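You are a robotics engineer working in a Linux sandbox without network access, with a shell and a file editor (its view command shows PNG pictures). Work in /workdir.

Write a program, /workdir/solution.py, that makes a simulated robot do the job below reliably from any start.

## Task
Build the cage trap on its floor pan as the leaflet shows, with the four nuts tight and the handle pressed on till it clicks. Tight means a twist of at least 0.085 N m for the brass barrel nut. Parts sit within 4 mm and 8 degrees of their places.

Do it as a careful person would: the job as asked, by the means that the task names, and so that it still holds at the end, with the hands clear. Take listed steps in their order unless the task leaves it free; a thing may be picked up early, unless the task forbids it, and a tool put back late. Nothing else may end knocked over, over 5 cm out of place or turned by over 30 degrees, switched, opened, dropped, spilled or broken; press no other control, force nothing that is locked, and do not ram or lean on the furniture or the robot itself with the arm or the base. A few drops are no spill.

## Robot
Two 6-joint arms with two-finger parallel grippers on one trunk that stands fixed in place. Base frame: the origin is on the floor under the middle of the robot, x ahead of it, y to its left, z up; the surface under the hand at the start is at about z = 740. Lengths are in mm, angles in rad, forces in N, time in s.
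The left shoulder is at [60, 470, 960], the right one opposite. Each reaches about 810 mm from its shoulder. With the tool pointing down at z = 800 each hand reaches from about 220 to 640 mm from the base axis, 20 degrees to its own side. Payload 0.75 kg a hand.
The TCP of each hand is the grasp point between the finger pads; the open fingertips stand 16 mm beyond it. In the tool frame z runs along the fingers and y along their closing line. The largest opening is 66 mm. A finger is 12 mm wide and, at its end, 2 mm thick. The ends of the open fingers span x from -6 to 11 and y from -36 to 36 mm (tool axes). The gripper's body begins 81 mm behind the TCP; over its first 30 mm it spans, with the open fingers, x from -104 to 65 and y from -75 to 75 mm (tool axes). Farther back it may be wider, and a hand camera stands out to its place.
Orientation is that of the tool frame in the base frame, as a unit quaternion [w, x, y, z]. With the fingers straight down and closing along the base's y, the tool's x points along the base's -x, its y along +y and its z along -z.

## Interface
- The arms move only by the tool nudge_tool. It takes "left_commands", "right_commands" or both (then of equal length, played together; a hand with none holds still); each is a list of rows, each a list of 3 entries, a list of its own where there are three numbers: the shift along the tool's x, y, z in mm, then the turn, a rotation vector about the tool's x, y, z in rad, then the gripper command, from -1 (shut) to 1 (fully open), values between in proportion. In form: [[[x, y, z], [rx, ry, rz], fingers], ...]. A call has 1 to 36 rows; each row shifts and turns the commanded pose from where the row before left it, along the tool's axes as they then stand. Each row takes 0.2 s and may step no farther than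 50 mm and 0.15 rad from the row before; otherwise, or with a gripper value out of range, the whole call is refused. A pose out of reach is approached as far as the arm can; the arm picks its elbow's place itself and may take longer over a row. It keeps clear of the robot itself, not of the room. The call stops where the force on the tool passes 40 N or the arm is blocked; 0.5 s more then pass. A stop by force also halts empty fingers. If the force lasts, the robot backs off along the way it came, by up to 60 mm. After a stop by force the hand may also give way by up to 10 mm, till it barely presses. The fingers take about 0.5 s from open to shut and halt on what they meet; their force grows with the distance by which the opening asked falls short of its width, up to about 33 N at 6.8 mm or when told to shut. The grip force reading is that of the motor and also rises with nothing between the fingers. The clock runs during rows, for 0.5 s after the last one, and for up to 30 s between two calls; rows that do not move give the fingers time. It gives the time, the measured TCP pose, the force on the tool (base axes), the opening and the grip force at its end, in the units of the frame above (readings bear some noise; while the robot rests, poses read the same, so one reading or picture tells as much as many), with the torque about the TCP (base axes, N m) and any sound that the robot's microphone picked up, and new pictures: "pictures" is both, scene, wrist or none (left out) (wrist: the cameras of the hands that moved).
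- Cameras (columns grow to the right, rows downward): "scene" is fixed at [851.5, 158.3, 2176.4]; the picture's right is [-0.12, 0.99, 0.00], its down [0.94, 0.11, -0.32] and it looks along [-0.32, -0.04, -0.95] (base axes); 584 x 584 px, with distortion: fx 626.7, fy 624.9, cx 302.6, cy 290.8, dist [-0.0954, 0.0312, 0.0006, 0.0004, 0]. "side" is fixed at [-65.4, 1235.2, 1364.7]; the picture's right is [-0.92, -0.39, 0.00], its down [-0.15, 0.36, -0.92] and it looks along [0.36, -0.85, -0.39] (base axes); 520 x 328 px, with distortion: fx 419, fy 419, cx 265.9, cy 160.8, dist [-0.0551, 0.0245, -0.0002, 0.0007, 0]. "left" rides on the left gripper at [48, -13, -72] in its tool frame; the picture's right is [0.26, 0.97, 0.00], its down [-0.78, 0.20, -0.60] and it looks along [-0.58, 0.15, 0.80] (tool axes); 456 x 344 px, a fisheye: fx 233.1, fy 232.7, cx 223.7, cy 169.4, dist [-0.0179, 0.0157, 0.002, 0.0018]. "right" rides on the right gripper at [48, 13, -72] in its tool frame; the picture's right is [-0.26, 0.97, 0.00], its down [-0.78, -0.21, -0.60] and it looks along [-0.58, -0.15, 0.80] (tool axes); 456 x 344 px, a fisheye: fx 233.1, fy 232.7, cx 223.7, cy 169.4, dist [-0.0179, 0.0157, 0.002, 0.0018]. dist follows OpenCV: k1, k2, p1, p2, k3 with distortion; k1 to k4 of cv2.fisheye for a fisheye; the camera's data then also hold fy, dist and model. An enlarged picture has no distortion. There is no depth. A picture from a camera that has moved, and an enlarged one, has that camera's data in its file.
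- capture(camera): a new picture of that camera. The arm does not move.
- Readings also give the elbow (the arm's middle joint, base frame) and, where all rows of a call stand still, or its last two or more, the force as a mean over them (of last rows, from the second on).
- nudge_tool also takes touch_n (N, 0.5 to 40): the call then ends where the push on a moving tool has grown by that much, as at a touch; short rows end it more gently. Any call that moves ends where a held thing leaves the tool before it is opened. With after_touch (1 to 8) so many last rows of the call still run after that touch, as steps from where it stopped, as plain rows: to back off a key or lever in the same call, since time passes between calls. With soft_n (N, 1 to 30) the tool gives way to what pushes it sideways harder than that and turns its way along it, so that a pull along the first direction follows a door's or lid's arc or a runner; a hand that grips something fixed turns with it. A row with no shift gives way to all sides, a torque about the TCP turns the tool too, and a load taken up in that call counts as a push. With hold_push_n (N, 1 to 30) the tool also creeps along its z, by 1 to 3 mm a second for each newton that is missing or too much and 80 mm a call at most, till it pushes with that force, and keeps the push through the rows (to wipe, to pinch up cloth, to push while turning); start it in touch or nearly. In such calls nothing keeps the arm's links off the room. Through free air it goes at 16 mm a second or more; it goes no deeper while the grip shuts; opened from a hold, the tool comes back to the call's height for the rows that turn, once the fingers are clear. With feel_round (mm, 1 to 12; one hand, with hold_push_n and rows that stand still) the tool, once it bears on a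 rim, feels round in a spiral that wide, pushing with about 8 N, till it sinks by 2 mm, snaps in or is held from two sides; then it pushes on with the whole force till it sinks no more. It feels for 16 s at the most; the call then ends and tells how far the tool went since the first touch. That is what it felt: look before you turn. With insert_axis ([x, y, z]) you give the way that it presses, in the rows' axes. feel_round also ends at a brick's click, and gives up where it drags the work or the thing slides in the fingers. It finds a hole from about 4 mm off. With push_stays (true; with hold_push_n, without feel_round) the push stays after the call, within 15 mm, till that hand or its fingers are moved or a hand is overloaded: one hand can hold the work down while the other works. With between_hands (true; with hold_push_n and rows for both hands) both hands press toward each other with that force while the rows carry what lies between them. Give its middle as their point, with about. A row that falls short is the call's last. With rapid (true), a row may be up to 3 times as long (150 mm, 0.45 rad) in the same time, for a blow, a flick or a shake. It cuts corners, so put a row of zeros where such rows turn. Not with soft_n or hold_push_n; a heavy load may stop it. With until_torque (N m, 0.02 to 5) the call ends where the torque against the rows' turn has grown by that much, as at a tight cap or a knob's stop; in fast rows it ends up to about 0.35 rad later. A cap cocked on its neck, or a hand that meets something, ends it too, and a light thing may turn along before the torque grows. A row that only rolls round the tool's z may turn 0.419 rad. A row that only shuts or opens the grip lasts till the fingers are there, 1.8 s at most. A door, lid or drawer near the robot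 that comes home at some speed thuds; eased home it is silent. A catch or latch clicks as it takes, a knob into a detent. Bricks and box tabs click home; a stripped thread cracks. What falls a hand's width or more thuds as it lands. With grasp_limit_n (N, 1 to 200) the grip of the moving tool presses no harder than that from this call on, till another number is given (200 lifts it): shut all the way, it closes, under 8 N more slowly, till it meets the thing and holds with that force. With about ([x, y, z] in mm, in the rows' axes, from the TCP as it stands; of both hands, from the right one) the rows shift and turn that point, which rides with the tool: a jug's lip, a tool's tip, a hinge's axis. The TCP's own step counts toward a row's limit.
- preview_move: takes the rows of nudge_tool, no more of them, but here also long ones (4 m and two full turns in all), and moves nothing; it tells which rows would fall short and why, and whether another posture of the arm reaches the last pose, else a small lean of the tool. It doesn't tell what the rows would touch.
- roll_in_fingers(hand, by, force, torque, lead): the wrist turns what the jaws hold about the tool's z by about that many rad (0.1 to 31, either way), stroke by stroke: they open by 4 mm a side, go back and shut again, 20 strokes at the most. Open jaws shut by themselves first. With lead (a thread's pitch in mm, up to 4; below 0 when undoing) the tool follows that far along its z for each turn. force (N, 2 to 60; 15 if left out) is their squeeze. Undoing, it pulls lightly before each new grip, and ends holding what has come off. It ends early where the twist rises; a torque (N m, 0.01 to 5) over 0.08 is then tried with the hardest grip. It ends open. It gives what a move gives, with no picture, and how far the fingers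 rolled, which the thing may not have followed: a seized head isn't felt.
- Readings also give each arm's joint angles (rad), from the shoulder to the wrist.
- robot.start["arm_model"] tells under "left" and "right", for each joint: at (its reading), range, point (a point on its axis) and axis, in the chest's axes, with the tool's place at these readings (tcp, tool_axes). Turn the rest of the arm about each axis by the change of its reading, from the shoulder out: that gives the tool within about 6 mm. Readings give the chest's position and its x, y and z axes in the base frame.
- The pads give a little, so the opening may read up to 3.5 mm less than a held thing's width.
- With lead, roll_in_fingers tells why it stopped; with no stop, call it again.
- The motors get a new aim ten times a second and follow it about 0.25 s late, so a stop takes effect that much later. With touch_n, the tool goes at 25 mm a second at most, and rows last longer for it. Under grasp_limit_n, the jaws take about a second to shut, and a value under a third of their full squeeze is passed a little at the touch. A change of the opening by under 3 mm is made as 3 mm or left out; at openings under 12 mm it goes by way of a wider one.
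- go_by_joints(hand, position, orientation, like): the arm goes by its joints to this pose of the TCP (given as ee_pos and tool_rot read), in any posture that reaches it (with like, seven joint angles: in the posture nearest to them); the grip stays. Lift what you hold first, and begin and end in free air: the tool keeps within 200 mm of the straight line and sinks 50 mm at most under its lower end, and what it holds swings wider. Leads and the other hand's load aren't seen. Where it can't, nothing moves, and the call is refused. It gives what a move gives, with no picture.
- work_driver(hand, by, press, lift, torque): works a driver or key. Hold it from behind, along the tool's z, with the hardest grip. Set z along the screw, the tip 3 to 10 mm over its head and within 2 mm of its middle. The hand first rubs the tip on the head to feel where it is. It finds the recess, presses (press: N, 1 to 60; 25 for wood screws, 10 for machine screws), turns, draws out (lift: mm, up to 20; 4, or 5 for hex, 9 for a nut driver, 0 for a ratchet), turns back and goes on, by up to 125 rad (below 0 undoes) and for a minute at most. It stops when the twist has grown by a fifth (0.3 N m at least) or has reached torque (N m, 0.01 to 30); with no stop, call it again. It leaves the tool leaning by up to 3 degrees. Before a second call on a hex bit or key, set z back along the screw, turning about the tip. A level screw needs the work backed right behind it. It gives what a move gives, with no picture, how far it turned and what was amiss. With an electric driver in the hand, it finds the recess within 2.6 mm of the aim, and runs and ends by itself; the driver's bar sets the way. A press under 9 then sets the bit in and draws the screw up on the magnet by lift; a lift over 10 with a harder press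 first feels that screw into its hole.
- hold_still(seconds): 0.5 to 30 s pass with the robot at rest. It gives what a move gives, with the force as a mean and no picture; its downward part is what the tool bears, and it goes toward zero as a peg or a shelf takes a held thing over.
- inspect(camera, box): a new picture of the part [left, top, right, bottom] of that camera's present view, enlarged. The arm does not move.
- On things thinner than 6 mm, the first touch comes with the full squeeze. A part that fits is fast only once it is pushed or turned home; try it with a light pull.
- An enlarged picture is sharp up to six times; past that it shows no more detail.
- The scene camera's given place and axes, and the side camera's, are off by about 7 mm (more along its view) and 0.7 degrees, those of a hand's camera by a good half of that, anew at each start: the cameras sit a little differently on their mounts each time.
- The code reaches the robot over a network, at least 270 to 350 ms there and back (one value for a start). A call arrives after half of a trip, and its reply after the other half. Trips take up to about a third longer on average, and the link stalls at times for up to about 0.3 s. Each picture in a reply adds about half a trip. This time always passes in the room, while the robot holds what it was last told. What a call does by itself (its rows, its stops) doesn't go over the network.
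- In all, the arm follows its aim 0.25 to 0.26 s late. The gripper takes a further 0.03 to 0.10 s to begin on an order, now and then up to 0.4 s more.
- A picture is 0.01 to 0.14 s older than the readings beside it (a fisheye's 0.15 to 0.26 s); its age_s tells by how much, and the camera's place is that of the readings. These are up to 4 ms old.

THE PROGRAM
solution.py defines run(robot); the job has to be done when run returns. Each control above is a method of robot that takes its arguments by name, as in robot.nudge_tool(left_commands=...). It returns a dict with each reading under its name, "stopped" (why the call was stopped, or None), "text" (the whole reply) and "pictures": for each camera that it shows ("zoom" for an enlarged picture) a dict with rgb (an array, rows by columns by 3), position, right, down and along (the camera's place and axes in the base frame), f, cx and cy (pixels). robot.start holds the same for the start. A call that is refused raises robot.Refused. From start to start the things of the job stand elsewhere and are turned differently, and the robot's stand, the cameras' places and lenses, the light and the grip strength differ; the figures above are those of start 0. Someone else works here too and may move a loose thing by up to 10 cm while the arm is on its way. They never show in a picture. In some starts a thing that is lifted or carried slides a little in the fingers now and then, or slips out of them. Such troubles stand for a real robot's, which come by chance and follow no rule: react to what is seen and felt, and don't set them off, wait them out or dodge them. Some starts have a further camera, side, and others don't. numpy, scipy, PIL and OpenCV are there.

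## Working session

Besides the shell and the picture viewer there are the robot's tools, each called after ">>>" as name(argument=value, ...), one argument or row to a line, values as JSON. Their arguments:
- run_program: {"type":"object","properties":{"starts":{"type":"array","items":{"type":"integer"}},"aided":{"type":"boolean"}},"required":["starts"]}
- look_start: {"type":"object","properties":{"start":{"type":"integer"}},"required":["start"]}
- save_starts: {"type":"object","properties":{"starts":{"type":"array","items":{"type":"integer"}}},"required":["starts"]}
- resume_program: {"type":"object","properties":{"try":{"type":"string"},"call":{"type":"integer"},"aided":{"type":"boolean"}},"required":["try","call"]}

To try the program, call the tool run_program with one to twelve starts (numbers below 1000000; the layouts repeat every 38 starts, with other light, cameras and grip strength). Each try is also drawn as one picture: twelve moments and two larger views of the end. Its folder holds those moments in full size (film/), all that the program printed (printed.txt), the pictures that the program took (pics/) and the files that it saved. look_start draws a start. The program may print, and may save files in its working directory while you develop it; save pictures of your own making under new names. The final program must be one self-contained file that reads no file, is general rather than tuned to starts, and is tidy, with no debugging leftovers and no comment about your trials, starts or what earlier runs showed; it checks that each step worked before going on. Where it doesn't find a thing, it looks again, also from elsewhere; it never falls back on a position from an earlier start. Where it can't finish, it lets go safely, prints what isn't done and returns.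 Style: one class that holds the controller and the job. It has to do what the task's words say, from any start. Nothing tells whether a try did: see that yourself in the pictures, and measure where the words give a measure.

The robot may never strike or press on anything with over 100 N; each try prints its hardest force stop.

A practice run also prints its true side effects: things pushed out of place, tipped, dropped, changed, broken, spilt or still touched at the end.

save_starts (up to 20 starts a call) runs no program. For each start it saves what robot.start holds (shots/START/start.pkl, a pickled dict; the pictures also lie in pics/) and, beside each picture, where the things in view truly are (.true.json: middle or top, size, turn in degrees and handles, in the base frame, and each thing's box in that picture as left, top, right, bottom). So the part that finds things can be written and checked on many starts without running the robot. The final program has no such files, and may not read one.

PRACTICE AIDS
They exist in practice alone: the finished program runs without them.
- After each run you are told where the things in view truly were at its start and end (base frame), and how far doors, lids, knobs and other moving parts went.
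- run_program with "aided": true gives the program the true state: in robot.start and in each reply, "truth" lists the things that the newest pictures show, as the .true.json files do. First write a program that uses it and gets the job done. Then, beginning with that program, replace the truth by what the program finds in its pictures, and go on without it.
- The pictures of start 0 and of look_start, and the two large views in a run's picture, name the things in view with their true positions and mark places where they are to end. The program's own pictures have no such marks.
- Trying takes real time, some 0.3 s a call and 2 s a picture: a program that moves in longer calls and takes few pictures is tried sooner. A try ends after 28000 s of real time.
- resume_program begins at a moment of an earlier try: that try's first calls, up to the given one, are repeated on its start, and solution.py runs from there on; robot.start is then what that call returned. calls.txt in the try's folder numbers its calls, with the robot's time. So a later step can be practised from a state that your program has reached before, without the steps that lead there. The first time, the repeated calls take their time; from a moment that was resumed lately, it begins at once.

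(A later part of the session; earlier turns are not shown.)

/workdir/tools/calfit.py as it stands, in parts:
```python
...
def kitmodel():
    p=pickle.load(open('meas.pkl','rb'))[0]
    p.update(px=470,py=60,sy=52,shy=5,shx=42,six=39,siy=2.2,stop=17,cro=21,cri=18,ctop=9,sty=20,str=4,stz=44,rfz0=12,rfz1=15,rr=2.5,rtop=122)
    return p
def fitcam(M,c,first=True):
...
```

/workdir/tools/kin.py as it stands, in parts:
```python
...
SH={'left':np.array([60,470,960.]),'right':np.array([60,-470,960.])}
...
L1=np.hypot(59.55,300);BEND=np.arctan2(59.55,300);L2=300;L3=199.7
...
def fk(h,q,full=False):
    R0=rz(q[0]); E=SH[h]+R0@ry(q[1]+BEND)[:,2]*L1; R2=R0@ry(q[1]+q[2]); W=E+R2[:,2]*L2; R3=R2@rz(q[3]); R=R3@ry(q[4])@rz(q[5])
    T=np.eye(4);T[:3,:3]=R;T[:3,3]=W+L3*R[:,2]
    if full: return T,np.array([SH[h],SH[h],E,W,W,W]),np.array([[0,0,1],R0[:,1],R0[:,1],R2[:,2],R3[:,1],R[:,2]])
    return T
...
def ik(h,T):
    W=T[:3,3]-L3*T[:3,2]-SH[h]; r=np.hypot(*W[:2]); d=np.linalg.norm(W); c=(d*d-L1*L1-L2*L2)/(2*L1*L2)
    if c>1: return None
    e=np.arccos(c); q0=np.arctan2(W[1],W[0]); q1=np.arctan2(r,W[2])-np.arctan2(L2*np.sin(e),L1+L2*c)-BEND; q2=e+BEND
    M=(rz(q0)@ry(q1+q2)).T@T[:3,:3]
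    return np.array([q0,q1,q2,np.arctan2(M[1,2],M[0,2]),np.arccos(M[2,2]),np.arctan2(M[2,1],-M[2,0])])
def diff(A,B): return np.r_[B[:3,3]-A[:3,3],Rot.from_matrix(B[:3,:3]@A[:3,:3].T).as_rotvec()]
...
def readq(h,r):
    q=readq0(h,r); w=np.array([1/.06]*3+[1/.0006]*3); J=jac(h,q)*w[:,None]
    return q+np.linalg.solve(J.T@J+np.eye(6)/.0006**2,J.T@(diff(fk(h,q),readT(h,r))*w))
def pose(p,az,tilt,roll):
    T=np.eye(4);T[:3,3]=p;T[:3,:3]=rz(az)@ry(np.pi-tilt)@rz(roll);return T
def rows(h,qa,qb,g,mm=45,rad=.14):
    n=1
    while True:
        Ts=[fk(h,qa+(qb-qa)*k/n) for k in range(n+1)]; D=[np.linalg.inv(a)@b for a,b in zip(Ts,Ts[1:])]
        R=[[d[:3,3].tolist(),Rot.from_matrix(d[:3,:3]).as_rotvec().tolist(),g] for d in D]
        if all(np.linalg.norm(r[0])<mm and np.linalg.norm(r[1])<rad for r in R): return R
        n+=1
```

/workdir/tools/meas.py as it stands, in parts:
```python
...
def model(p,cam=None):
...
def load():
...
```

View /workdir/v/cal0.png

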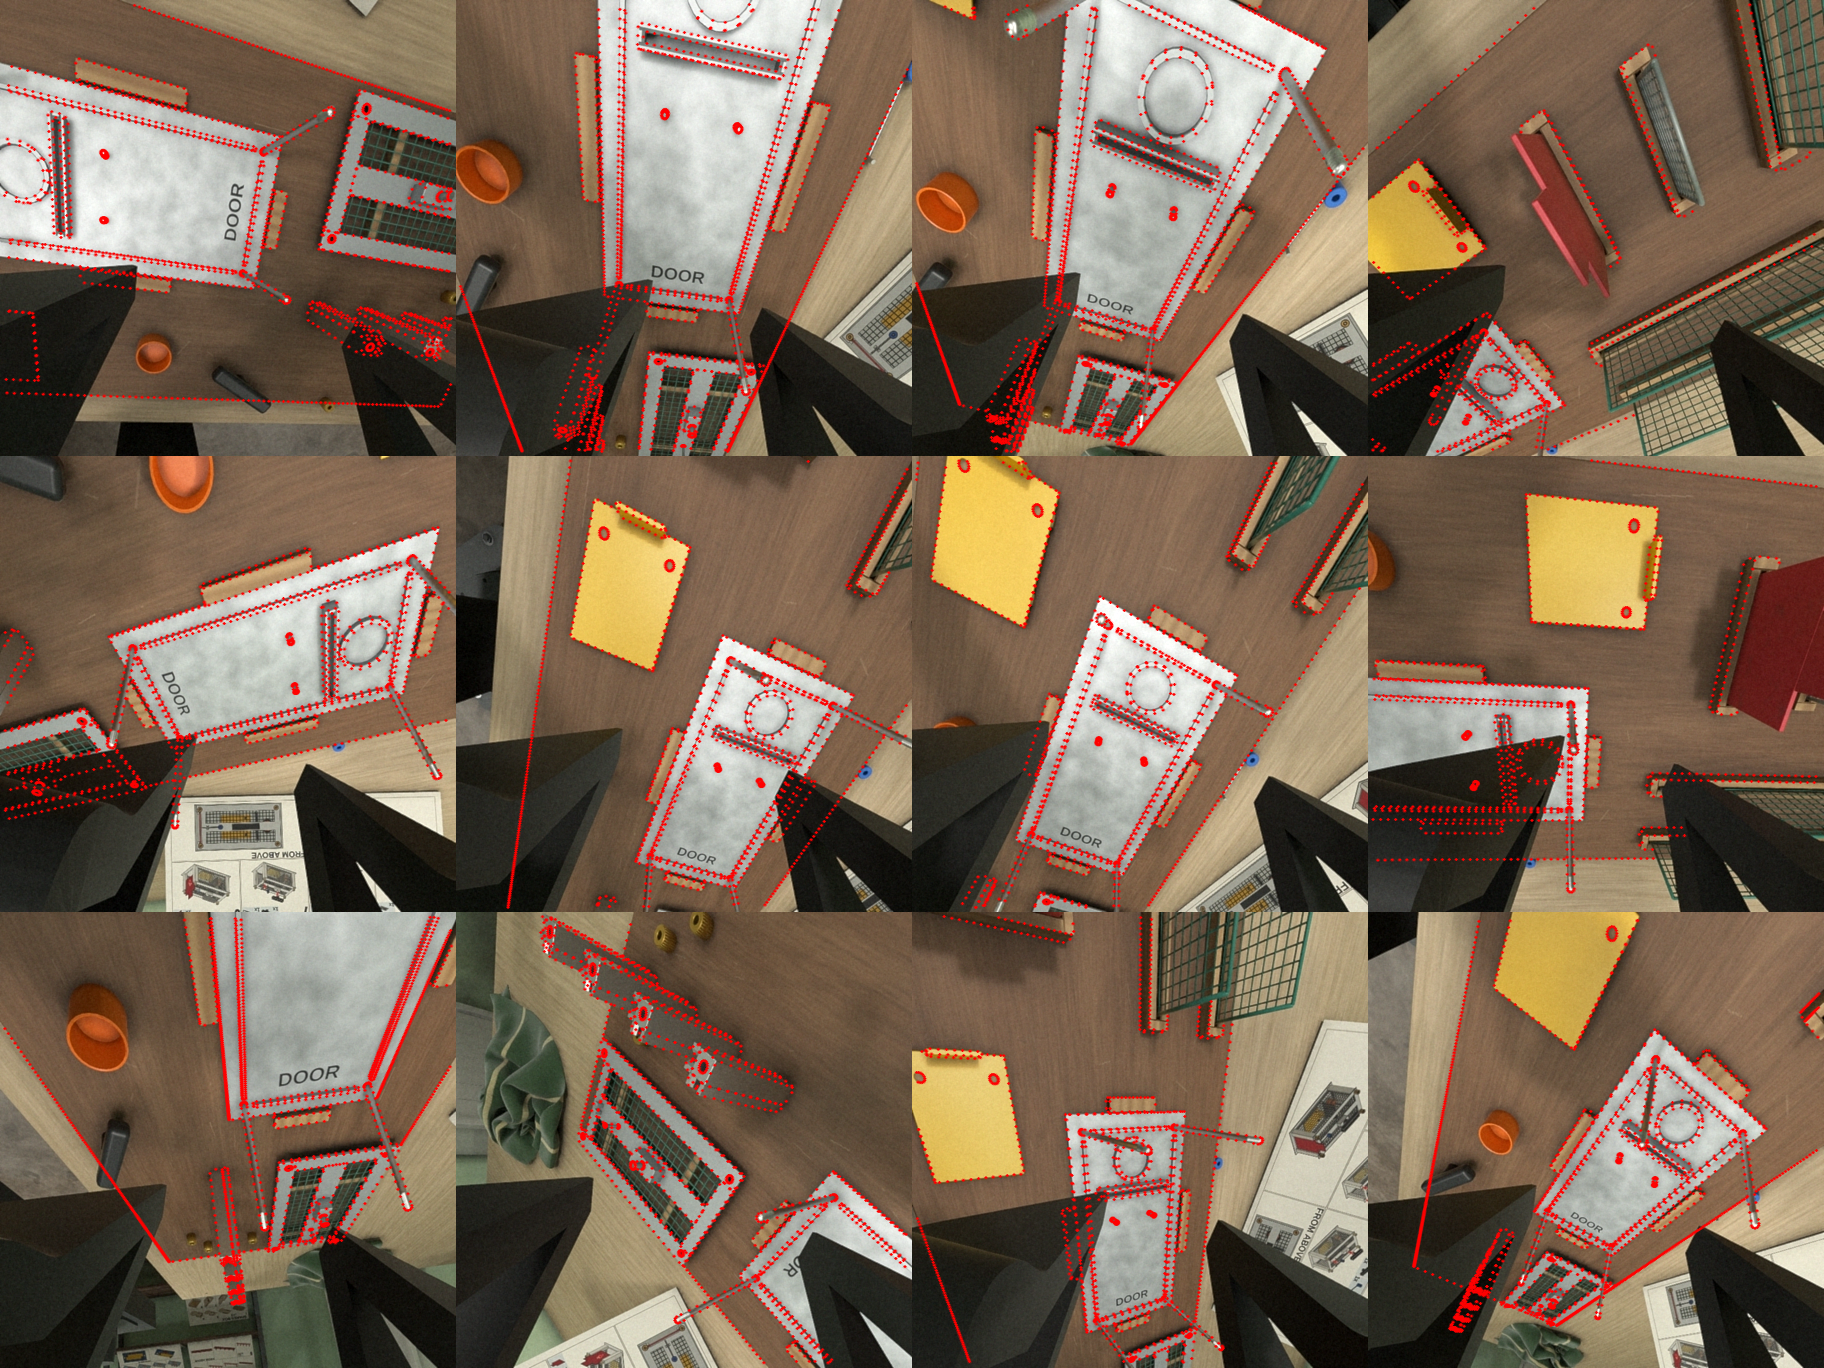

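```bash
cd /workdir; cat > tools/calan.py <<'E'
import sys; sys.path.insert(0,'tools')
from kin import *
import pickle
from scipy.optimize import least_squares
np.set_printoptions(precision=1,suppress=True,linewidth=220,sign=' ',floatmode='fixed')
def ex(v): T=np.eye(4);T[:3,3]=v[:3];T[:3,:3]=Rot.from_rotvec(v[3:]).as_matrix();return T
def grav(h,q):
    T,P,A=fk(h,q,True); E,W=P[2],P[3]
    ms=[(0.9,SH[h]+0.7*(E-SH[h]),2),(0.35,E+0.4*(W-E),3),(0.45,E+0.85*(W-E),4),(0.9,T[:3,3]+T[:3,:3]@[-8,0,-115],6)]
    t=np.zeros(6)
    for m,c,n in ms: t[:n]+=(np.cross(c-P[:n],[0,0,-9.81*m])*A[:n]).sum(1)/1000
    return t
def data(st,h,thr=.5):
    g=pickle.load(open(f'runs/006_start{st}/cal2.pkl','rb')); D=[]
    for e in g['log']:
        if e['h']!=h or 'pic' not in e or e['cam'][2][0]<thr: continue
        v=e['pic']; C=np.eye(4); C[:3,:3]=np.array([v['right'],v['down'],v['along']]).T; C[:3,3]=v['position']
        Ct=np.eye(4); Ct[:3,:3]=e['cam'][1].T; Ct[:3,3]=e['cam'][0]
        q=readq(h,e['r']); D.append(dict(q=q,C=C,Ct=Ct,cmd=e['cmd'],dir=np.sign(e['cmd']-e['prev']),g=grav(h,q),r=e['r']))
    M=np.mean([np.linalg.inv(fk(h,d['q']))@d['C'] for d in D],0); M[:3,:3]=Rot.from_matrix(M[:3,:3]).as_matrix()
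    return D,M
if __name__=='__main__':
 for st in sys.argv[2:]:
  for h in SH:
    D,M=data(st,h)
    def err(x,d): return x[6:12]+x[12:18]*d['g']+x[18:24]*d['dir']+x[24:30]*np.tanh(d['g']/.05)
    def res(x): return np.r_[np.concatenate([diff(fk(h,d['q']+err(x,d))@M@ex(x[:6]),d['Ct'])*[1,1,1,200,200,200] for d in D]),x[:3]*.1,x[3:6]*100,x[6:]*10]
    s=least_squares(res,np.zeros(30),loss='soft_l1'); x=s.x
    print(st,h,len(D),'mount',x[:3],x[3:6]*1e3,'\n off',x[6:12]*1e3,'grav',x[12:18]*1e3,'dir',x[18:24]*1e3,'sg',x[24:]*1e3,'rms',np.sqrt((s.fun[:6*len(D)].reshape(-1,6)**2).mean(0)))
    if sys.argv[1]=='v':
      for d in D[:20]:
        qt=ik(h,d['Ct']@np.linalg.inv(M@ex(x[:6])))
        print(' '.join('%6.1f'%v for v in (qt-d['q'])*1e3),'|',''.join('+' if v>0 else '-' for v in d['dir']),' '.join('%5.2f'%v for v in d['g'][1:]),'|',' '.join('%5.1f'%v for v in (d['q']-d['cmd'])*1e3),'|',' '.join('%5.2f'%v for v in d['q']))
E
python3 tools/calan.py v 0; python3 tools/calan.py q 6 9 13
```

```text
0 left 30 mount [-5.6  1.2  3.9] [-4.7  0.8  1.2] 
 off [-17.0   5.5  -1.9  43.8   1.2  19.3] grav [  0.0  -0.4  -0.7  -1.2 -17.5  -2.4] dir [ 0.0  0.4  0.7  0.3 -0.5 -0.1] sg [ 0.0  5.5 -1.9  0.1  1.8  1.0] rms [ 0.8  0.4  0.4  0.4  0.4  0.3]
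 -15.3   14.3  -18.1   43.7    6.4   22.5 | -+-+-+  9.55  4.33  0.02  0.17  0.01 |  -1.9   4.3  19.0  -0.1  -2.8  -0.8 | -0.91  0.65  0.82  0.04  1.39  2.27
 -14.9   13.0  -16.2   42.9    6.0   21.8 | +++++-  9.57  4.33  0.02  0.17  0.01 |   1.1  10.4  -4.8  -3.7   2.9   8.5 | -0.90  0.65  0.79  0.04  1.40  2.28
 -16.5   19.9  -32.2   43.7   15.7   18.8 | ++--+- 10.33  4.25  0.14  0.12 -0.00 |  -3.5  14.6   0.3   9.3   5.1   2.3 | -0.75  0.86  0.55 -0.12  1.64  0.88
 -16.8   20.5  -33.6   44.4   16.0   19.0 | +--++- 10.39  4.25  0.15  0.10 -0.00 |  -0.3  32.6  23.6  -1.1  -9.9   1.6 | -0.75  0.88  0.57 -0.13  1.62  0.88
 -17.7    5.9   -6.4   42.2   -0.1   17.3 | +-+--+  8.96  4.28  0.28  0.13 -0.00 |  -0.1  31.5   5.4   9.6   3.9  -5.9 | -0.56  0.54  1.21 -0.33  1.25  1.00
 -18.3    5.4   -5.7   45.8   -1.0   18.1 | -+-+++  8.87  4.31  0.29  0.15 -0.00 |   0.5   7.3   9.8   0.7   0.5  -7.1 | -0.56  0.51  1.21 -0.34  1.25  1.00
 -15.9    7.2   -4.3   44.6   -1.5   20.5 | -+-+--  8.43  4.38 -0.20  0.21  0.01 |  -2.5   7.5  11.5  -5.0   7.2   4.1 | -1.04  0.42  1.26  0.24  1.25 -0.60
 -16.1    7.7   -3.9   44.7   -1.6   20.9 | +++--+  8.41  4.40 -0.21  0.22  0.01 |  -1.4   1.7   6.0   2.3   0.7  -6.3 | -1.04  0.42  1.25  0.25  1.24 -0.61
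 -19.3    4.8   -1.8   44.5   -2.7   16.3 | +---++  8.20  4.18  0.02  0.00 -0.00 |  -1.7  33.7  11.4   1.4  -0.3  -0.0 | -0.81  0.42  1.23  0.02  1.57  0.62
 -19.1    5.6   -1.4   44.6   -3.4   16.7 | ++-+-+  8.06  4.20  0.02  0.02 -0.00 |  -0.6   5.0  12.1   1.1   5.3  -3.4 | -0.80  0.39  1.23  0.02  1.57  0.62
 -16.5   12.7  -17.1   42.4    7.5   18.8 | ++-+++  9.43  4.16  0.01 -0.00 -0.00 |   2.0  10.5   6.8   0.6   1.6   4.1 | -0.72  0.66  0.82  0.05  1.75  0.64
 -16.5   10.4  -12.0   42.4    4.9   19.8 | +-+-+-  9.55  4.16  0.00 -0.01 -0.00 |  -3.0  38.2  -0.0   7.6  -3.8   2.1 | -0.72  0.69  0.81  0.05  1.74  0.64
 -19.0    5.4   -3.2   42.5   -1.6   18.1 | +-+---  8.03  4.13 -0.00 -0.03  0.00 |  -1.6  31.8   2.1   2.4   3.1   6.6 | -0.69  0.40  1.30 -0.05  1.56 -0.53
 -18.5    6.2   -3.0   42.9   -1.6   17.0 | -+++++  7.91  4.17  0.00  0.00 -0.00 |   0.6   3.2   0.7   0.2  -2.3  -2.1 | -0.69  0.37  1.30 -0.05  1.55 -0.53
 -17.5    7.3   -6.1   45.9   -3.6   16.4 | +-+--+  7.54  4.21  0.36  0.17  0.02 |  -3.2  32.2  -3.3  12.2  10.8  -8.8 | -0.68  0.30  1.65 -0.64  0.82  1.57
 -17.1    6.4   -5.1   46.2   -3.7   17.7 | +--+++  7.51  4.19  0.36  0.17  0.02 |  -2.9  30.5  10.6   6.4   2.7  -9.2 | -0.68  0.30  1.67 -0.65  0.82  1.57
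 -17.8    9.2   -9.2   52.6   -2.9    9.2 | -+-+--  8.67  4.49  0.19  0.37 -0.05 |   3.9   6.0  12.6   1.8   9.5   1.2 | -0.85  0.45  1.43 -0.62  0.64 -0.79
 -17.6    9.6   -9.8   53.4   -2.5    9.8 | -++-++  8.69  4.51  0.18  0.38 -0.05 |  -1.2   4.8   2.4   8.3  -3.2  -8.5 | -0.86  0.44  1.42 -0.61  0.62 -0.80
 -18.1    8.8   -5.7   45.0    2.8   17.7 | --++++  6.12  4.21 -0.28  0.11  0.03 |   3.2  31.9  -7.6 -10.2   7.3   1.4 | -1.04  0.08  1.75  0.51  1.19  0.54
 -17.8    9.6   -6.8   44.9    4.3   18.2 | -++-+-  5.99  4.25 -0.29  0.13  0.03 |   1.3   6.9  -3.3   4.1   2.7   1.7 | -1.04  0.06  1.75  0.52  1.19  0.54
0 right 28 mount [-3.4  0.7 -5.8] [-8.3 -4.4 -3.3] 
 off [ 14.9   3.5 -11.4 -40.5  10.6 -28.2] grav [-0.0 -0.1  2.9  5.5  2.7 -0.8] dir [-0.1  0.3  0.4  0.3  0.8 -0.1] sg [ -0.0   3.5 -11.4  -0.5  -2.6   0.8] rms [ 0.4  0.5  0.6  0.3  0.3  0.2]
  14.9    8.7  -15.8  -40.0   14.0  -28.1 | ++----  8.13  4.21 -0.05  0.02 -0.00 |   2.9   5.2  17.0  -0.6  -1.0   4.9 |  0.62  0.40  1.18 -0.03  1.52 -1.71
  14.2    8.3  -15.3  -39.0   13.3  -28.6 | +-+-++  8.27  4.20 -0.05  0.01 -0.00 |   3.4  31.9   1.5  -1.4  -1.2   1.5 |  0.62  0.43  1.17 -0.03  1.52 -1.72
  14.5    5.6   -9.3  -39.2    6.3  -31.6 | --++--  7.26  4.31 -0.37  0.17 -0.05 |   3.4  31.2  -0.3  -7.1   4.7   6.9 |  0.55  0.24  1.64  0.69  0.80 -2.65
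  14.8    6.0  -10.1  -40.6    8.2  -29.7 | ++-+--  7.09  4.32 -0.37  0.18 -0.05 |  -0.4   2.2  22.1  -4.6  -2.5   1.9 |  0.55  0.21  1.67  0.69  0.79 -2.65
  14.7    7.2  -11.2  -41.5    8.5  -28.1 | ++--++  9.30  4.49 -0.01  0.34  0.03 |  -2.3   5.9  14.4   2.6   2.6  -2.3 |  0.98  0.56  1.16  0.14  0.95  1.40
  15.1    7.8  -12.0  -41.6    8.7  -27.3 | -+-+--  9.27  4.48 -0.01  0.34  0.03 |  -1.2   2.1  21.7  -2.5   0.9   4.6 |  0.98  0.56  1.17  0.13  0.95  1.40
  13.4    6.8   -9.3  -39.1    6.2  -31.6 | --+---  8.14  4.41  0.01  0.47 -0.03 |   4.2  32.1   3.1 -12.0   3.9  16.8 |  0.91  0.37  1.56 -0.16  0.45 -2.37
  15.0    6.6  -10.6  -41.8    8.7  -28.1 | -+---+  8.01  4.44  0.01  0.48 -0.03 |  -0.2   5.5  11.2   3.9  14.4  -2.6 |  0.90  0.34  1.56 -0.14  0.46 -2.39
  16.5    5.7   -3.9  -35.6    0.4  -35.3 | -+++-+  6.79  4.39 -0.30  0.21  0.05 |   1.1   4.6   3.3  -7.4   5.4  -2.5 |  0.76  0.16  1.79  0.91  0.67  0.05
  18.8    3.7   -9.8  -51.3    4.3  -15.5 | -+--++  6.76  4.37 -0.29  0.20  0.05 |   2.2   3.0  20.0   3.4  -6.9  -2.0 |  0.76  0.15  1.81  0.92  0.66  0.05
  13.8    8.3  -16.2  -39.2   12.1  -30.4 | ++--+-  9.55  4.37  0.13  0.19 -0.02 |  -2.5   5.9  17.8   5.5  -5.9   5.0 |  1.05  0.64  1.01 -0.28  1.25 -1.31
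  14.0    8.9  -16.8  -39.5   13.7  -30.9 | +-+-++  9.70  4.35  0.13  0.17 -0.02 |  -1.3  40.9  -2.9   2.5  -4.8  -2.9 |  1.05  0.67  0.99 -0.28  1.25 -1.32
  15.8    5.2   -9.5  -42.2    7.5  -24.8 | --++-+  7.39  4.18 -0.35  0.14  0.01 |   2.3  32.0  -1.0  -5.7   4.3   1.2 |  0.69  0.28  1.64  0.56  1.01 -0.91
  16.3    5.3  -10.3  -43.3    7.5  -25.5 | +--+++  7.35  4.15 -0.34  0.14  0.01 |   0.3  28.4  17.0 -10.3  -3.9  -1.6 |  0.69  0.28  1.65  0.55  1.00 -0.92
  14.8    5.7   -5.9  -40.7    1.0  -30.1 | ++-+-+  7.73  4.31 -0.30  0.22  0.03 |  -1.1   7.3  13.7  -2.0   5.3  -3.2 |  0.85  0.32  1.57  0.57  0.94 -0.19
  15.1    6.3   -7.3  -40.2    2.5  -30.4 | -+---+  7.73  4.30 -0.30  0.22  0.03 |  -1.4   7.1  15.5   1.6   8.9  -5.2 |  0.85  0.32  1.57  0.58  0.94 -0.19
  16.9    7.2  -12.2  -41.2   12.2  -26.2 | --+-++  5.94  4.28  0.03  0.23 -0.01 |   1.3  12.3   3.3   2.9  -0.8  -7.8 |  0.67  0.04  1.78 -0.06  1.11 -0.12
  16.5    6.5  -11.3  -41.0   12.1  -25.7 | --+++-  6.03  4.27  0.03  0.22 -0.01 |  -0.0  27.2  -2.8  -0.3   2.3   0.2 |  0.67  0.06  1.77 -0.07  1.11 -0.11
  15.6    8.8  -18.4  -41.0   16.7  -27.1 | ++-+++  8.15  4.33 -0.03  0.19  0.01 |   2.5   2.8  17.0  -1.4   1.9  -3.0 |  0.99  0.38  1.33  0.07  1.26  0.23
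  15.7    8.7  -18.5  -41.3   17.1  -26.2 | ++--++  8.14  4.34 -0.03  0.19  0.01 |  -0.5   0.5  19.7  -3.2  -3.9  -0.1 |  0.99  0.38  1.34  0.06  1.26  0.23
6 left 13 mount [-1.5 -6.7  5.8] [ 1.3 -5.9 -4.9] 
 off [ 16.7 -42.6  -8.4 -73.0 -39.8 -70.2] grav [-0.0  3.8 13.5 24.4 69.9 -5.5] dir [ 0.3 -0.5 -2.5 -0.2 -0.3  0.2] sg [ -0.0 -42.6  -8.4   3.5  -5.2  -5.6] rms [ 2.6  1.8  1.2  0.9  0.4  0.8]
6 right 28 mount [ 1.7  7.7  0.9] [ 3.5  2.7  1.7] 
 off [ -9.0 -12.0  14.3  35.9 -29.6  -8.3] grav [ -0.0   1.1  -0.6 -16.7  -9.0 -14.9] dir [ 0.2 -0.1 -0.4  0.0 -0.2  0.7] sg [ -0.0 -12.0  14.3   2.8  -0.4  -5.4] rms [ 1.3  0.9  0.6  0.6  0.7  0.3]
9 left 25 mount [ 1.6 -1.3  7.2] [ 7.5 -6.9 -4.3] 
 off [-12.1 -25.5   8.4   2.9 -64.1  31.4] grav [ 0.0  2.3  6.0 11.4 21.6 -1.1] dir [ 0.7  0.6 -0.3  0.9  3.2 -0.5] sg [  0.0 -25.5   8.4   1.8  -1.9  -2.5] rms [ 1.1  5.2  2.4  3.3  0.7  0.5]
9 right 32 mount [-1.8 -3.2  4.7] [ 3.1 -5.6 -3.4] 
 off [-6.0  6.3  8.4  4.4 23.5 25.4] grav [ 0.0 -0.9 -6.9 -7.6 -2.5 -1.3] dir [-0.2  0.1  0.7 -0.4 -0.3  0.1] sg [ 0.0  6.3  8.4  1.5  0.3  0.2] rms [ 0.7  0.6  0.6  0.8  0.5  0.5]
13 left 19 mount [-1.6  3.0  4.8] [-2.7 -2.6 -2.7] 
 off [  0.4  -0.4  -4.2   0.6   9.4 -99.7] grav [-0.0  0.4  0.1 10.7 11.8 -4.2] dir [ 0.3  0.1  1.4  0.5  1.6  0.5] sg [ 0.0 -0.4 -4.2 -1.1 -0.1  2.5] rms [ 0.3  0.5  0.4  0.5  0.4  0.3]
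13 right 31 mount [-2.9  1.4 -1.7] [ 4.2  1.6  1.1] 
 off [-30.8  -4.0   0.4  80.6  15.4 -23.4] grav [  0.0   0.1   0.7   1.8 -18.8  -2.7] dir [ 0.1  0.6 -0.2 -0.2 -0.2  0.5] sg [-0.0 -4.0  0.4 -1.6  3.0 -2.5] rms [ 1.5  0.5  0.9  0.5  0.6  0.6]
```

```bash
cd /workdir; cat > tools/calan2.py <<'E'
import sys; sys.path.insert(0,'tools')
from calan import *
import calfit
GROUPS=dict(mount=(0,6),off=(6,12),len=(12,15),base=(15,20),grav=(20,26),gain=(26,32),dir=(32,38))
SIG=np.r_[[4]*3,[.006]*3,[.05]*6,[2]*3,[2]*3,[.005]*2,0,.001,.001,.01,.01,.01,[.005]*6,[.002]*6]+1e-9
def tfk(h,d,x):
    q=d['q']*(1+x[26:32])+x[6:12]+x[20:26]*d['g']+x[32:38]*d['dir']; T,P,A=fk(h,q,True)
    T[:3,3]+=x[12]*(P[2]-P[0])/L1+x[13]*A[3]+x[14]*A[5]-SH[h]
    T=ex(np.r_[x[15:20],0])@T; T[:3,3]+=SH[h]; return T
def solve(h,D,M,groups):
    m=np.zeros(38,bool)
    for g in groups: m[slice(*GROUPS[g])]=True
    def full(z): x=np.zeros(38); x[m]=z*SIG[m]; return x
    def res(z): x=full(z); Mx=M@ex(x[:6]); return np.r_[np.concatenate([diff(tfk(h,d,x)@Mx,d['Ct'])*[5,5,5,1400,1400,1400] for d in D]),z]
    s=least_squares(res,np.zeros(m.sum()),loss='soft_l1'); s=least_squares(res,s.x,loss='cauchy',f_scale=2)
    return full(s.x),1.48*np.median(abs(s.fun[:6*len(D)].reshape(-1,6)),0)/5
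if __name__=='__main__':
 np.set_printoptions(precision=2)
 for st in sys.argv[2:]:
  for h in SH:
    D,M=data(st,h,.57)
    if sys.argv[1]=='refit':
        x,r=solve(h,D,M,['mount','off','len','base','grav']); KM=calfit.model(calfit.kitmodel())
        g=pickle.load(open(f'runs/006_start{st}/cal2.pkl','rb')); o=g['K']-[470,60,758]
        for e in g['log']:
            if e['h']!=h or 'pic' not in e: continue
            q=readq(h,e['r']); C=tfk(h,dict(q=q,g=grav(h,q),dir=0),x)@M@ex(x[:6]); v=e['pic']
            c=dict(f=v['f'],c=np.array([v['cx'],v['cy']])-.5,img=v['rgb'],p=C[:3,3]-o,R=C[:3,:3].T); qq=calfit.fitcam(KM,c,False); e['cam']=(c['p']+o,c['R'],qq)
        pickle.dump(g,open(f'runs/006_start{st}/cal2.pkl','wb')); continue
    print(st,h,len(D),{'+'.join(gs):round(float(np.linalg.norm(solve(h,D,M,['mount','off']+gs)[1])),2) for gs in ([],['grav'],['grav','len'],['grav','base'],['grav','gain'],['grav','len','base'],['grav','len','base','dir'],['grav','len','base','dir','gain'])})
    x,r=solve(h,D,M,['mount','off','grav','len','base','dir'])
    print('  mount',x[:3],'off',x[6:12]*1e3,'len',x[12:15],'base',x[15:18],x[18:20]*1e3,'\n  grav',x[21:26]*1e3,'dir',x[32:]*1e3,'res',r)
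E
export OMP_NUM_THREADS=1; (python3 tools/calan2.py refit 0 6 & python3 tools/calan2.py refit 9 13; wait);(python3 tools/calan2.py q 0 6 >/tmp/1 & python3 tools/calan2.py q 9 13 >/tmp/2; wait); cat /tmp/1 /tmp/2
```

```text
0 left 31 {'': 1.21, 'grav': 1.16, 'grav+len': 0.99, 'grav+base': 0.53, 'grav+gain': 1.09, 'grav+len+base': 0.5, 'grav+len+base+dir': 0.53, 'grav+len+base+dir+gain': 0.45}
  mount [-5.59  1.02  3.81] off [-11.57  -0.85   2.46  39.87  -0.98  24.38] len [ 0.36  0.47  0.48] base [-0.64 -2.26 -0.37] [ 2.18 -3.45] 
  grav [ 0.37 -0.25 -1.01 -0.63  6.74] dir [ 0.02  0.05  0.14  0.19  0.17  0.17] res [ 0.23  0.16  0.18  0.20  0.20  0.30]
0 right 29 {'': 0.83, 'grav': 0.84, 'grav+len': 0.76, 'grav+base': 0.63, 'grav+gain': 0.75, 'grav+len+base': 0.65, 'grav+len+base+dir': 0.68, 'grav+len+base+dir+gain': 0.63}
  mount [-3.35  0.13 -5.51] off [ 13.05   3.85  -7.74 -39.12   9.35 -30.33] len [ 0.11  0.46 -0.80] base [-0.16  0.89 -0.28] [ 0.08 -0.99] 
  grav [ 0.03  0.22  3.61 -2.87  4.96] dir [-0.08  0.19  0.12  0.32  0.59  0.09] res [ 0.18  0.20  0.32  0.42  0.29  0.16]
6 left 14 {'': 5.04, 'grav': 7.17, 'grav+len': 2.47, 'grav+base': 0.91, 'grav+gain': 1.07, 'grav+len+base': 0.74, 'grav+len+base+dir': 0.6, 'grav+len+base+dir+gain': 0.57}
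  mount [-3.07  0.34 -3.48] off [ 26.51  -3.95 -16.01 -73.60 -42.73 -60.75] len [-2.48  1.23 -0.65] base [-12.87   2.16   1.59] [-4.78 -0.87] 
  grav [  1.34   1.03   0.00   7.92  10.13] dir [ 0.24  0.43  0.58  0.48 -0.23 -0.18] res [ 0.27  0.13  0.25  0.26  0.20  0.32]
6 right 21 {'': 1.76, 'grav': 1.33, 'grav+len': 0.85, 'grav+base': 0.55, 'grav+gain': 0.98, 'grav+len+base': 0.57, 'grav+len+base+dir': 0.57, 'grav+len+base+dir+gain': 0.5}
  mount [ 1.41  7.28  1.67] off [-11.75  10.70   2.86  40.04 -25.13 -10.28] len [ 0.86 -1.07 -0.28] base [-3.29 -2.07 -0.01] [ 2.55 -9.49] 
  grav [ -0.27   0.48  -1.47  -4.20 -10.18] dir [-0.07 -0.01 -0.04  0.11 -0.04  0.14] res [ 0.23  0.18  0.28  0.15  0.29  0.25]
9 left 24 {'': 3.09, 'grav': 2.66, 'grav+len': 1.8, 'grav+base': 0.64, 'grav+gain': 1.32, 'grav+len+base': 0.58, 'grav+len+base+dir': 0.52, 'grav+len+base+dir+gain': 0.51}
  mount [ 1.88  1.12  4.22] off [  0.65   8.73   4.05  -5.49 -56.63  45.63] len [ 0.36 -0.57  0.51] base [-8.91 -0.03  1.12] [ 0.75 -9.00] 
  grav [-0.23  0.50  3.06  1.84  0.03] dir [ 0.03  0.40  0.23  0.38  0.61 -0.12] res [ 0.14  0.24  0.27  0.22  0.23  0.15]
9 right 28 {'': 1.74, 'grav': 1.22, 'grav+len': 1.16, 'grav+base': 0.73, 'grav+gain': 0.96, 'grav+len+base': 0.75, 'grav+len+base+dir': 0.69, 'grav+len+base+dir+gain': 0.68}
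  mount [-1.26 -2.48  3.89] off [ 0.50 -8.88 -1.99 -3.74 22.01 32.60] len [-0.15  0.48  1.03] base [ 2.88 -0.07  0.02] [ 1.99  9.88] 
  grav [ 0.13 -0.14  1.52 -0.25  5.12] dir [ 0.08  0.05  0.19  0.23  0.42  0.10] res [ 0.35  0.19  0.35  0.16  0.38  0.18]
13 left 21 {'': 1.11, 'grav': 1.03, 'grav+len': 0.91, 'grav+base': 1.02, 'grav+gain': 1.09, 'grav+len+base': 1.03, 'grav+len+base+dir': 0.89, 'grav+len+base+dir+gain': 0.86}
  mount [-1.53  3.48  4.57] off [  1.27   5.54   0.88   0.17   3.42 -98.95] len [-0.25 -0.67  0.25] base [ 0.69 -1.06  1.94] [-4.73 -5.10] 
  grav [ 0.34 -0.30  4.81  9.53  6.03] dir [ 0.15 -0.05  0.89  1.37  0.45  0.10] res [ 0.44  0.43  0.27  0.37  0.39  0.24]
13 right 22 {'': 2.65, 'grav': 2.2, 'grav+len': 1.38, 'grav+base': 0.66, 'grav+gain': 1.15, 'grav+len+base': 0.67, 'grav+len+base+dir': 0.58, 'grav+len+base+dir+gain': 0.55}
  mount [-2.69  1.12 -1.80] off [-21.84   2.33 -15.19  72.08  28.24 -12.90] len [ 0.11  0.54 -0.52] base [ 0.03 -3.95 -3.53] [ 8.26  0.83] 
  grav [ 0.15 -0.28 -1.36 -4.64 -1.60] dir [-0.19  0.23  0.05  0.53  0.14  0.09] res [ 0.17  0.19  0.25  0.20  0.36  0.20]
```

```bash
cd /workdir
cat > /tmp/a.py <<'E'
import sys; sys.path.insert(0,'tools')
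from calan import *
np.set_printoptions(precision=2)
Q=[]
for st in (0,6,9,13):
  for h in SH:
    D,M=data(st,h,0); Q+=[d['q'] for d in D]
    g=pickle.load(open(f'runs/006_start{st}/cal2.pkl','rb')); L=[e for e in g['log'] if e['h']==h]
    q=np.array([readq(h,e['r']) for e in L]); lag=q-[e['cmd'] for e in L]; G=np.array([grav(h,x) for x in q]); s=np.sign(np.diff(q,axis=0)); lag=lag[1:];G=G[1:]
    out=[]
    for j in range(6):
        A=np.c_[G[:,j],-s[:,j],-s[:,j]*abs(G[:,j if j else 1])]; x=np.linalg.lstsq(A,lag[:,j]*1e3,rcond=None)[0]; out.append('%5.1f %4.1f %4.1f (%.1f)'%(*x,np.std(A@x-lag[:,j]*1e3)))
    print(st,h[0],' | '.join(out))
Q=np.array(Q)
for j in range(3):
    st=np.linspace(.0007,.002,20000); a=abs(np.exp(2j*np.pi*Q[:,j][None]/st[:,None]).mean(1)); print(j,st[a.argmax()],a.max())
E
python3 /tmp/a.py
cat > solution.py <<'E'
import sys,time,pickle; sys.path.insert(0,'/workdir/tools')
from kin import *
from calan import grav
def run(robot):
    rng=np.random.default_rng(int(robot.start['left_ee_pos'][0]*10)); log=[]; cmd={}; home={}
    for h,s in (('left',1),('right',-1)):
        T=pose([520,s*250,1020],-s*.5,.7,0); r=robot.go_by_joints(hand=h,position=T[:3,3].tolist(),orientation=Rot.from_matrix(T[:3,:3]).as_quat(scalar_first=True).tolist()); cmd[h]=ik(h,T); home[h]=cmd[h]
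    def play(paths,tag):
        a={}
        for h,P in paths.items():
            a[h+'_commands']=[]
            for q in P: a[h+'_commands']+=rows(h,cmd[h],q,1,50,.15); cmd[h]=q
        r=robot.nudge_tool(**a); log.append(dict(tag=tag,paths=paths,r=r)); return r
    for k in range(24):
        n=[1,3,6][k%3]; s={h:np.where(rng.random(6)<.5+(home[h]-cmd[h])*6,1,-1) for h in cmd}; amp=np.array([.02,.04,.03,.04,.04,.04])
        fr={1:[.5,1],3:[.5,.85,1],6:[.4,.7,.85,.93,.98,1]}[n]
        play({h:[cmd[h]+s[h]*amp*f for f in fr] for h in cmd},f'big{n}')
        play({h:[cmd[h]] for h in cmd},'rest')
        for m in (.001,.002,.004): play({h:[cmd[h]+s[h]*m] for h in cmd},f'step{m}')
    pickle.dump(log,open('fr.pkl','wb'))
E
```

```text
0 l   0.0  1.8 -0.1 (2.2) |   2.4  7.3  0.6 (4.7) |   1.7  3.1  0.6 (4.4) |  11.8  2.9  1.9 (2.8) |  10.8  2.8  0.3 (3.8) |   5.9  3.0  0.4 (3.5)
0 r   0.0  6.0 -0.6 (2.1) |   2.2  3.6  1.2 (2.6) |   2.3 31.3 -5.6 (3.6) |   3.4  1.1  9.2 (3.7) |   3.1  4.2  0.7 (3.6) |  41.8  3.8 -10.3 (4.6)
6 l   0.0  9.8 -1.0 (2.8) |   2.4 12.7  0.1 (5.8) |   1.7  6.5 -0.1 (8.6) |  18.4  1.4  5.2 (3.8) |  11.9  5.0 -1.8 (5.5) |  18.1  2.8 32.1 (5.7)
6 r   0.0  4.1 -0.5 (3.5) |   2.2  8.1  0.5 (8.1) |   1.7 -15.5  4.7 (11.2) |   8.9  2.5  6.5 (2.5) |  22.7  4.6 -5.0 (6.0) |  18.9  2.3 -20.9 (4.3)
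9 l   0.0  0.6  0.1 (2.9) |   2.5  4.3  1.2 (3.2) |   2.1  0.9  1.7 (5.2) |  11.2  3.5 -4.9 (3.7) |  -3.8  1.8  9.0 (4.1) | -61.2  3.8 -17.1 (4.0)
9 r   0.0  2.8 -0.2 (2.2) |   2.3  5.1  1.2 (2.8) |   2.2 21.1 -3.4 (4.3) |  10.7  2.4  4.3 (3.1) |   3.7  5.3 -7.6 (4.0) |  14.9  3.5 -9.9 (4.1)
13 l   0.0  1.6 -0.1 (2.5) |   2.1  8.1  0.5 (7.3) |   2.7 20.6 -3.4 (8.0) |  -9.5  1.8 13.3 (2.7) |  -3.1  2.1 11.7 (5.7) | 107.8  3.6 -27.4 (4.3)
13 r   0.0  5.7 -0.6 (2.5) |   2.0  2.0  1.4 (4.2) |   3.2  9.8 -0.8 (7.9) |   7.7  1.8  3.7 (2.8) |  -5.2  4.6 -3.0 (6.6) |  17.1  5.0 -133.9 (4.0)
0 0.001220546027301365 0.19743345974813137
1 0.001072143607180359 0.18177259006739174
2 0.0018758437921896094 0.2097943304529843
```

>>> run_program(
  starts=[0,6],
)

```text
start 0: the program ran to its end; ended at 138 s after 122 calls; force stops 0; side effects: none; picture: runs/007_start0/film.png
truly, at the start (base frame, mm): yellow treadle middle [325.0, 182.0, 778.0], turned -90.0 degrees; orange bait cup middle [330.0, 31.0, 771.0], turned 30.0 degrees; grooved corner post middle [388.0, -143.0, 810.0], turned -90.0 degrees; grooved corner post middle [388.0, -205.0, 810.0], turned -90.0 degrees; grooved corner post middle [388.0, -267.0, 810.0], turned -90.0 degrees; grooved corner post middle [388.0, -329.0, 810.0], turned -90.0 degrees; long green side panel middle [555.0, 360.0, 808.0], turned -90.0 degrees; long green side panel middle [490.0, 360.0, 808.0], turned -90.0 degrees; green end panel middle [365.0, 445.0, 808.0], turned 0.0 degrees; low grey bait guard middle [365.0, 375.0, 789.0], turned 0.0 degrees; red drop shutter middle [365.0, 302.0, 825.0], turned 0.0 degrees; trap roof middle [515.0, -240.0, 786.0], turned -90.0 degrees; blue trigger lever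 middle [599.0, 102.0, 748.0], turned -88.0 degrees; brass barrel nut middle [273.0, -188.0, 766.0], turned 21.0 degrees; brass barrel nut middle [330.0, -280.0, 766.0], turned 32.0 degrees; brass barrel nut middle [424.0, -306.0, 766.0], turned -177.0 degrees
truly, at the end (base frame, mm): yellow treadle middle [325.0, 182.0, 778.0], turned -90.0 degrees; orange bait cup middle [330.0, 31.0, 771.0], turned 30.0 degrees; grooved corner post middle [388.0, -143.0, 810.0], turned -90.0 degrees; grooved corner post middle [388.0, -205.0, 810.0], turned -90.0 degrees; grooved corner post middle [388.0, -267.0, 810.0], turned -90.0 degrees; grooved corner post middle [388.0, -329.0, 810.0], turned -90.0 degrees; long green side panel middle [555.0, 360.0, 808.0], turned -90.0 degrees; long green side panel middle [490.0, 360.0, 808.0], turned -90.0 degrees; green end panel middle [365.0, 445.0, 808.0], turned 0.0 degrees; low grey bait guard middle [365.0, 375.0, 789.0], turned 0.0 degrees; red drop shutter middle [365.0, 302.0, 825.0], turned 0.0 degrees; trap roof middle [515.0, -240.0, 786.0], turned -90.0 degrees; blue trigger lever middle [599.0, 102.0, 748.0], turned -88.0 degrees; brass barrel nut middle [273.0, -188.0, 766.0], turned 21.0 degrees; brass barrel nut middle [330.0, -280.0, 766.0], turned 32.0 degrees; brass barrel nut middle [424.0, -306.0, 766.0], turned -177.0 degrees

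start 6: the program ran to its end; ended at 144 s after 122 calls; force stops 0; side effects: none; picture: runs/007_start6/film.png
truly, at the start (base frame, mm): yellow treadle middle [375.0, 182.0, 778.0], turned -90.0 degrees; orange bait cup middle [329.0, 26.0, 771.0], turned 85.0 degrees; grooved corner post middle [438.0, -143.0, 810.0], turned -90.0 degrees; grooved corner post middle [438.0, -205.0, 810.0], turned -90.0 degrees; grooved corner post middle [438.0, -267.0, 810.0], turned -90.0 degrees; grooved corner post middle [438.0, -329.0, 810.0], turned -90.0 degrees; long green side panel middle [605.0, 360.0, 808.0], turned -90.0 degrees; long green side panel middle [540.0, 360.0, 808.0], turned -90.0 degrees; green end panel middle [415.0, 445.0, 808.0], turned 0.0 degrees; low grey bait guard middle [415.0, 375.0, 789.0], turned 0.0 degrees; red drop shutter middle [415.0, 302.0, 825.0], turned 0.0 degrees; trap roof middle [565.0, -240.0, 786.0], turned -90.0 degrees; blue trigger lever middle [402.0, 74.0, 766.0], turned 39.0 degrees; brass barrel nut middle [343.0, -143.0, 766.0], turned 48.0 degrees; brass barrel nut middle [359.0, -266.0, 766.0], turned 180.0 degrees; brass barrel nut middle [477.0, -350.0, 766.0], turned 14.0 degrees
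truly, at the end (base frame, mm): yellow treadle middle [375.0, 182.0, 778.0], turned -90.0 degrees; orange bait cup middle [329.0, 26.0, 771.0], turned 85.0 degrees; grooved corner post middle [438.0, -143.0, 810.0], turned -90.0 degrees; grooved corner post middle [438.0, -205.0, 810.0], turned -90.0 degrees; grooved corner post middle [438.0, -267.0, 810.0], turned -90.0 degrees; grooved corner post middle [438.0, -329.0, 810.0], turned -90.0 degrees; long green side panel middle [605.0, 360.0, 808.0], turned -90.0 degrees; long green side panel middle [540.0, 360.0, 808.0], turned -90.0 degrees; green end panel middle [415.0, 445.0, 808.0], turned 0.0 degrees; low grey bait guard middle [415.0, 375.0, 789.0], turned 0.0 degrees; red drop shutter middle [415.0, 302.0, 825.0], turned 0.0 degrees; trap roof middle [565.0, -240.0, 786.0], turned -90.0 degrees; blue trigger lever middle [402.0, 74.0, 766.0], turned 39.0 degrees; brass barrel nut middle [343.0, -143.0, 766.0], turned 48.0 degrees; brass barrel nut middle [359.0, -266.0, 766.0], turned 180.0 degrees; brass barrel nut middle [477.0, -350.0, 766.0], turned 14.0 degrees
```

```bash
cd /workdir; cat > /tmp/a.py <<'E'
import sys; sys.path.insert(0,'tools')
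from calan import *
np.set_printoptions(precision=1)
for st in (0,6):
  L=pickle.load(open(f'runs/007_start{st}/fr.pkl','rb'))
  for h in SH:
    q=np.array([readq(h,e['r']) for e in L]).reshape(-1,5,6); c=np.array([e['paths'][h][-1] for e in L]).reshape(-1,5,6); s=np.sign(c[:,2]-c[:,1]); lag=(q-c)*1e3
    print(st,h,grav(h,q[0,0]))
    for j in (0,1,2,4):
        print(' j',j,' '.join('%s: %s sd %s'%('+-'[k],lag[s[:,j]==d][:,:,j].mean(0),lag[s[:,j]==d][:,:,j].std(0)) for k,d in enumerate((1,-1))))
    if h=='left': print('  by n',[ (((lag[:,0]-lag[:,0].mean(0))*s)[k::3].mean(0)) for k in range(3)])
E
python3 /tmp/a.py
```

```text
0 left [ 0.0  6.7  4.6  0.0  0.6  0.0]
 j 0 +: [-1.2 -1.0 -1.7 -1.8 -2.2] sd [ 1.2  1.1  1.1  1.4  1.1] -: [ 4.1  4.0  4.1  3.9  3.8] sd [ 1.8  1.8  2.1  1.4  1.4]
 j 1 +: [ 4.6  5.1  5.0  5.4  4.3] sd [ 0.7  0.8  1.2  1.6  0.8] -: [ 29.8  29.3  29.5  29.8  29.6] sd [ 1.4  1.4  1.5  1.0  1.8]
 j 2 +: [ 0.7  1.1  1.5  2.5  1.8] sd [ 2.7  2.7  3.2  3.3  3.1] -: [ 12.5  11.7  11.2  11.2  12.6] sd [ 2.8  2.6  2.5  2.7  2.1]
 j 4 +: [ 0.4  0.9  1.4  1.9  1.1] sd [ 2.7  2.5  3.5  3.0  2.6] -: [ 9.3  9.1  9.6  7.0  7.2] sd [ 2.7  2.6  2.6  3.6  2.4]
  by n [array([ -2.7, -12.2,  -7.2,  -4.3,  -5.1,  -4.8]), array([ -2.9, -12.5,  -4.9,  -3.1,  -4.8,  -2.4]), array([ -2.4, -13.2,  -5.6,  -5.6,  -3.5,  -4.1])]
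0 right [ 0.0  6.8  4.4 -0.0  0.5 -0.0]
 j 0 +: [-2.9 -2.6 -2.9 -3.3 -3.7] sd [ 1.0  1.1  1.0  0.9  1.8] -: [ 1.5  1.3  1.8  1.8  2.1] sd [ 1.1  1.1  1.1  1.3  1.5]
 j 1 +: [ 3.3  3.9  3.8  3.8  4.0] sd [ 1.2  0.8  1.1  1.2  1.5] -: [ 28.9  28.1  28.2  28.7  29.0] sd [ 1.8  2.0  1.5  1.8  1.6]
 j 2 +: [ 2.6  3.4  3.2  3.3  1.8] sd [ 2.1  1.8  2.0  1.8  2.4] -: [ 15.7  14.8  14.4  13.5  13.5] sd [ 3.3  3.3  2.7  2.1  2.0]
 j 4 +: [-1.1 -0.1  0.0 -0.0  1.2] sd [ 3.5  3.1  3.7  3.6  4.5] -: [ 7.4  6.7  6.5  7.0  8.3] sd [ 3.8  3.4  2.9  2.8  3.2]
6 left [ 0.0  6.8  4.4  0.1  0.5 -0.0]
 j 0 +: [-1.2 -1.0 -1.6 -1.9 -2.3] sd [ 1.6  1.6  1.6  2.2  1.5] -: [ 4.4  4.2  4.1  4.1  4.9] sd [ 2.2  2.3  1.6  1.2  2.0]
 j 1 +: [ 2.6  3.1  3.0  3.1  2.7] sd [ 2.3  2.2  2.4  1.2  1.7] -: [ 27.8  27.2  27.3  27.3  27.4] sd [ 1.5  1.5  1.6  3.1  3.4]
 j 2 +: [ 3.2  4.7  5.5  5.3  4.4] sd [ 4.5  4.0  4.0  4.0  3.8] -: [ 16.1  15.3  14.1  13.5  14.4] sd [ 2.6  2.5  3.0  3.1  2.4]
 j 4 +: [-1.6 -1.1 -0.9  0.1 -0.0] sd [ 3.0  3.1  3.9  2.8  2.4] -: [ 6.7  5.7  5.0  6.3  5.1] sd [ 3.4  3.7  4.0  4.6  3.0]
  by n [array([ -2.8, -11.7,  -8.4,  -3.9,  -4.0,  -3.5]), array([ -3.6, -13.4,  -5.6,  -1.0,  -4.2,  -4.1]), array([ -2.1, -12.6,  -5.3,  -2.5,  -4.2,  -0.0])]
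6 right [ 0.0  6.9  4.5 -0.0  0.5  0.0]
 j 0 +: [-1.9 -1.7 -2.0 -2.6 -2.8] sd [ 2.0  2.1  2.4  1.9  1.8] -: [ 0.7  0.6  1.1  1.7  1.7] sd [ 1.7  1.7  1.6  1.6  2.6]
 j 1 +: [ 4.0  4.4  4.0  3.4  3.1] sd [ 2.5  2.6  2.4  2.8  1.7] -: [ 29.4  29.0  29.2  28.8  28.6] sd [ 2.5  2.5  2.5  3.0  2.2]
 j 2 +: [ 2.6  3.2  3.8  4.5  3.9] sd [ 5.4  5.5  5.0  4.7  3.7] -: [ 13.9  13.1  13.4  14.4  14.3] sd [ 3.0  3.1  3.3  3.9  3.1]
 j 4 +: [-0.1  0.5 -0.3 -0.5 -1.1] sd [ 4.0  4.1  4.0  4.0  2.7] -: [ 4.4  4.1  4.7  4.1  4.8] sd [ 4.4  4.5  4.0  4.3  3.8]
```

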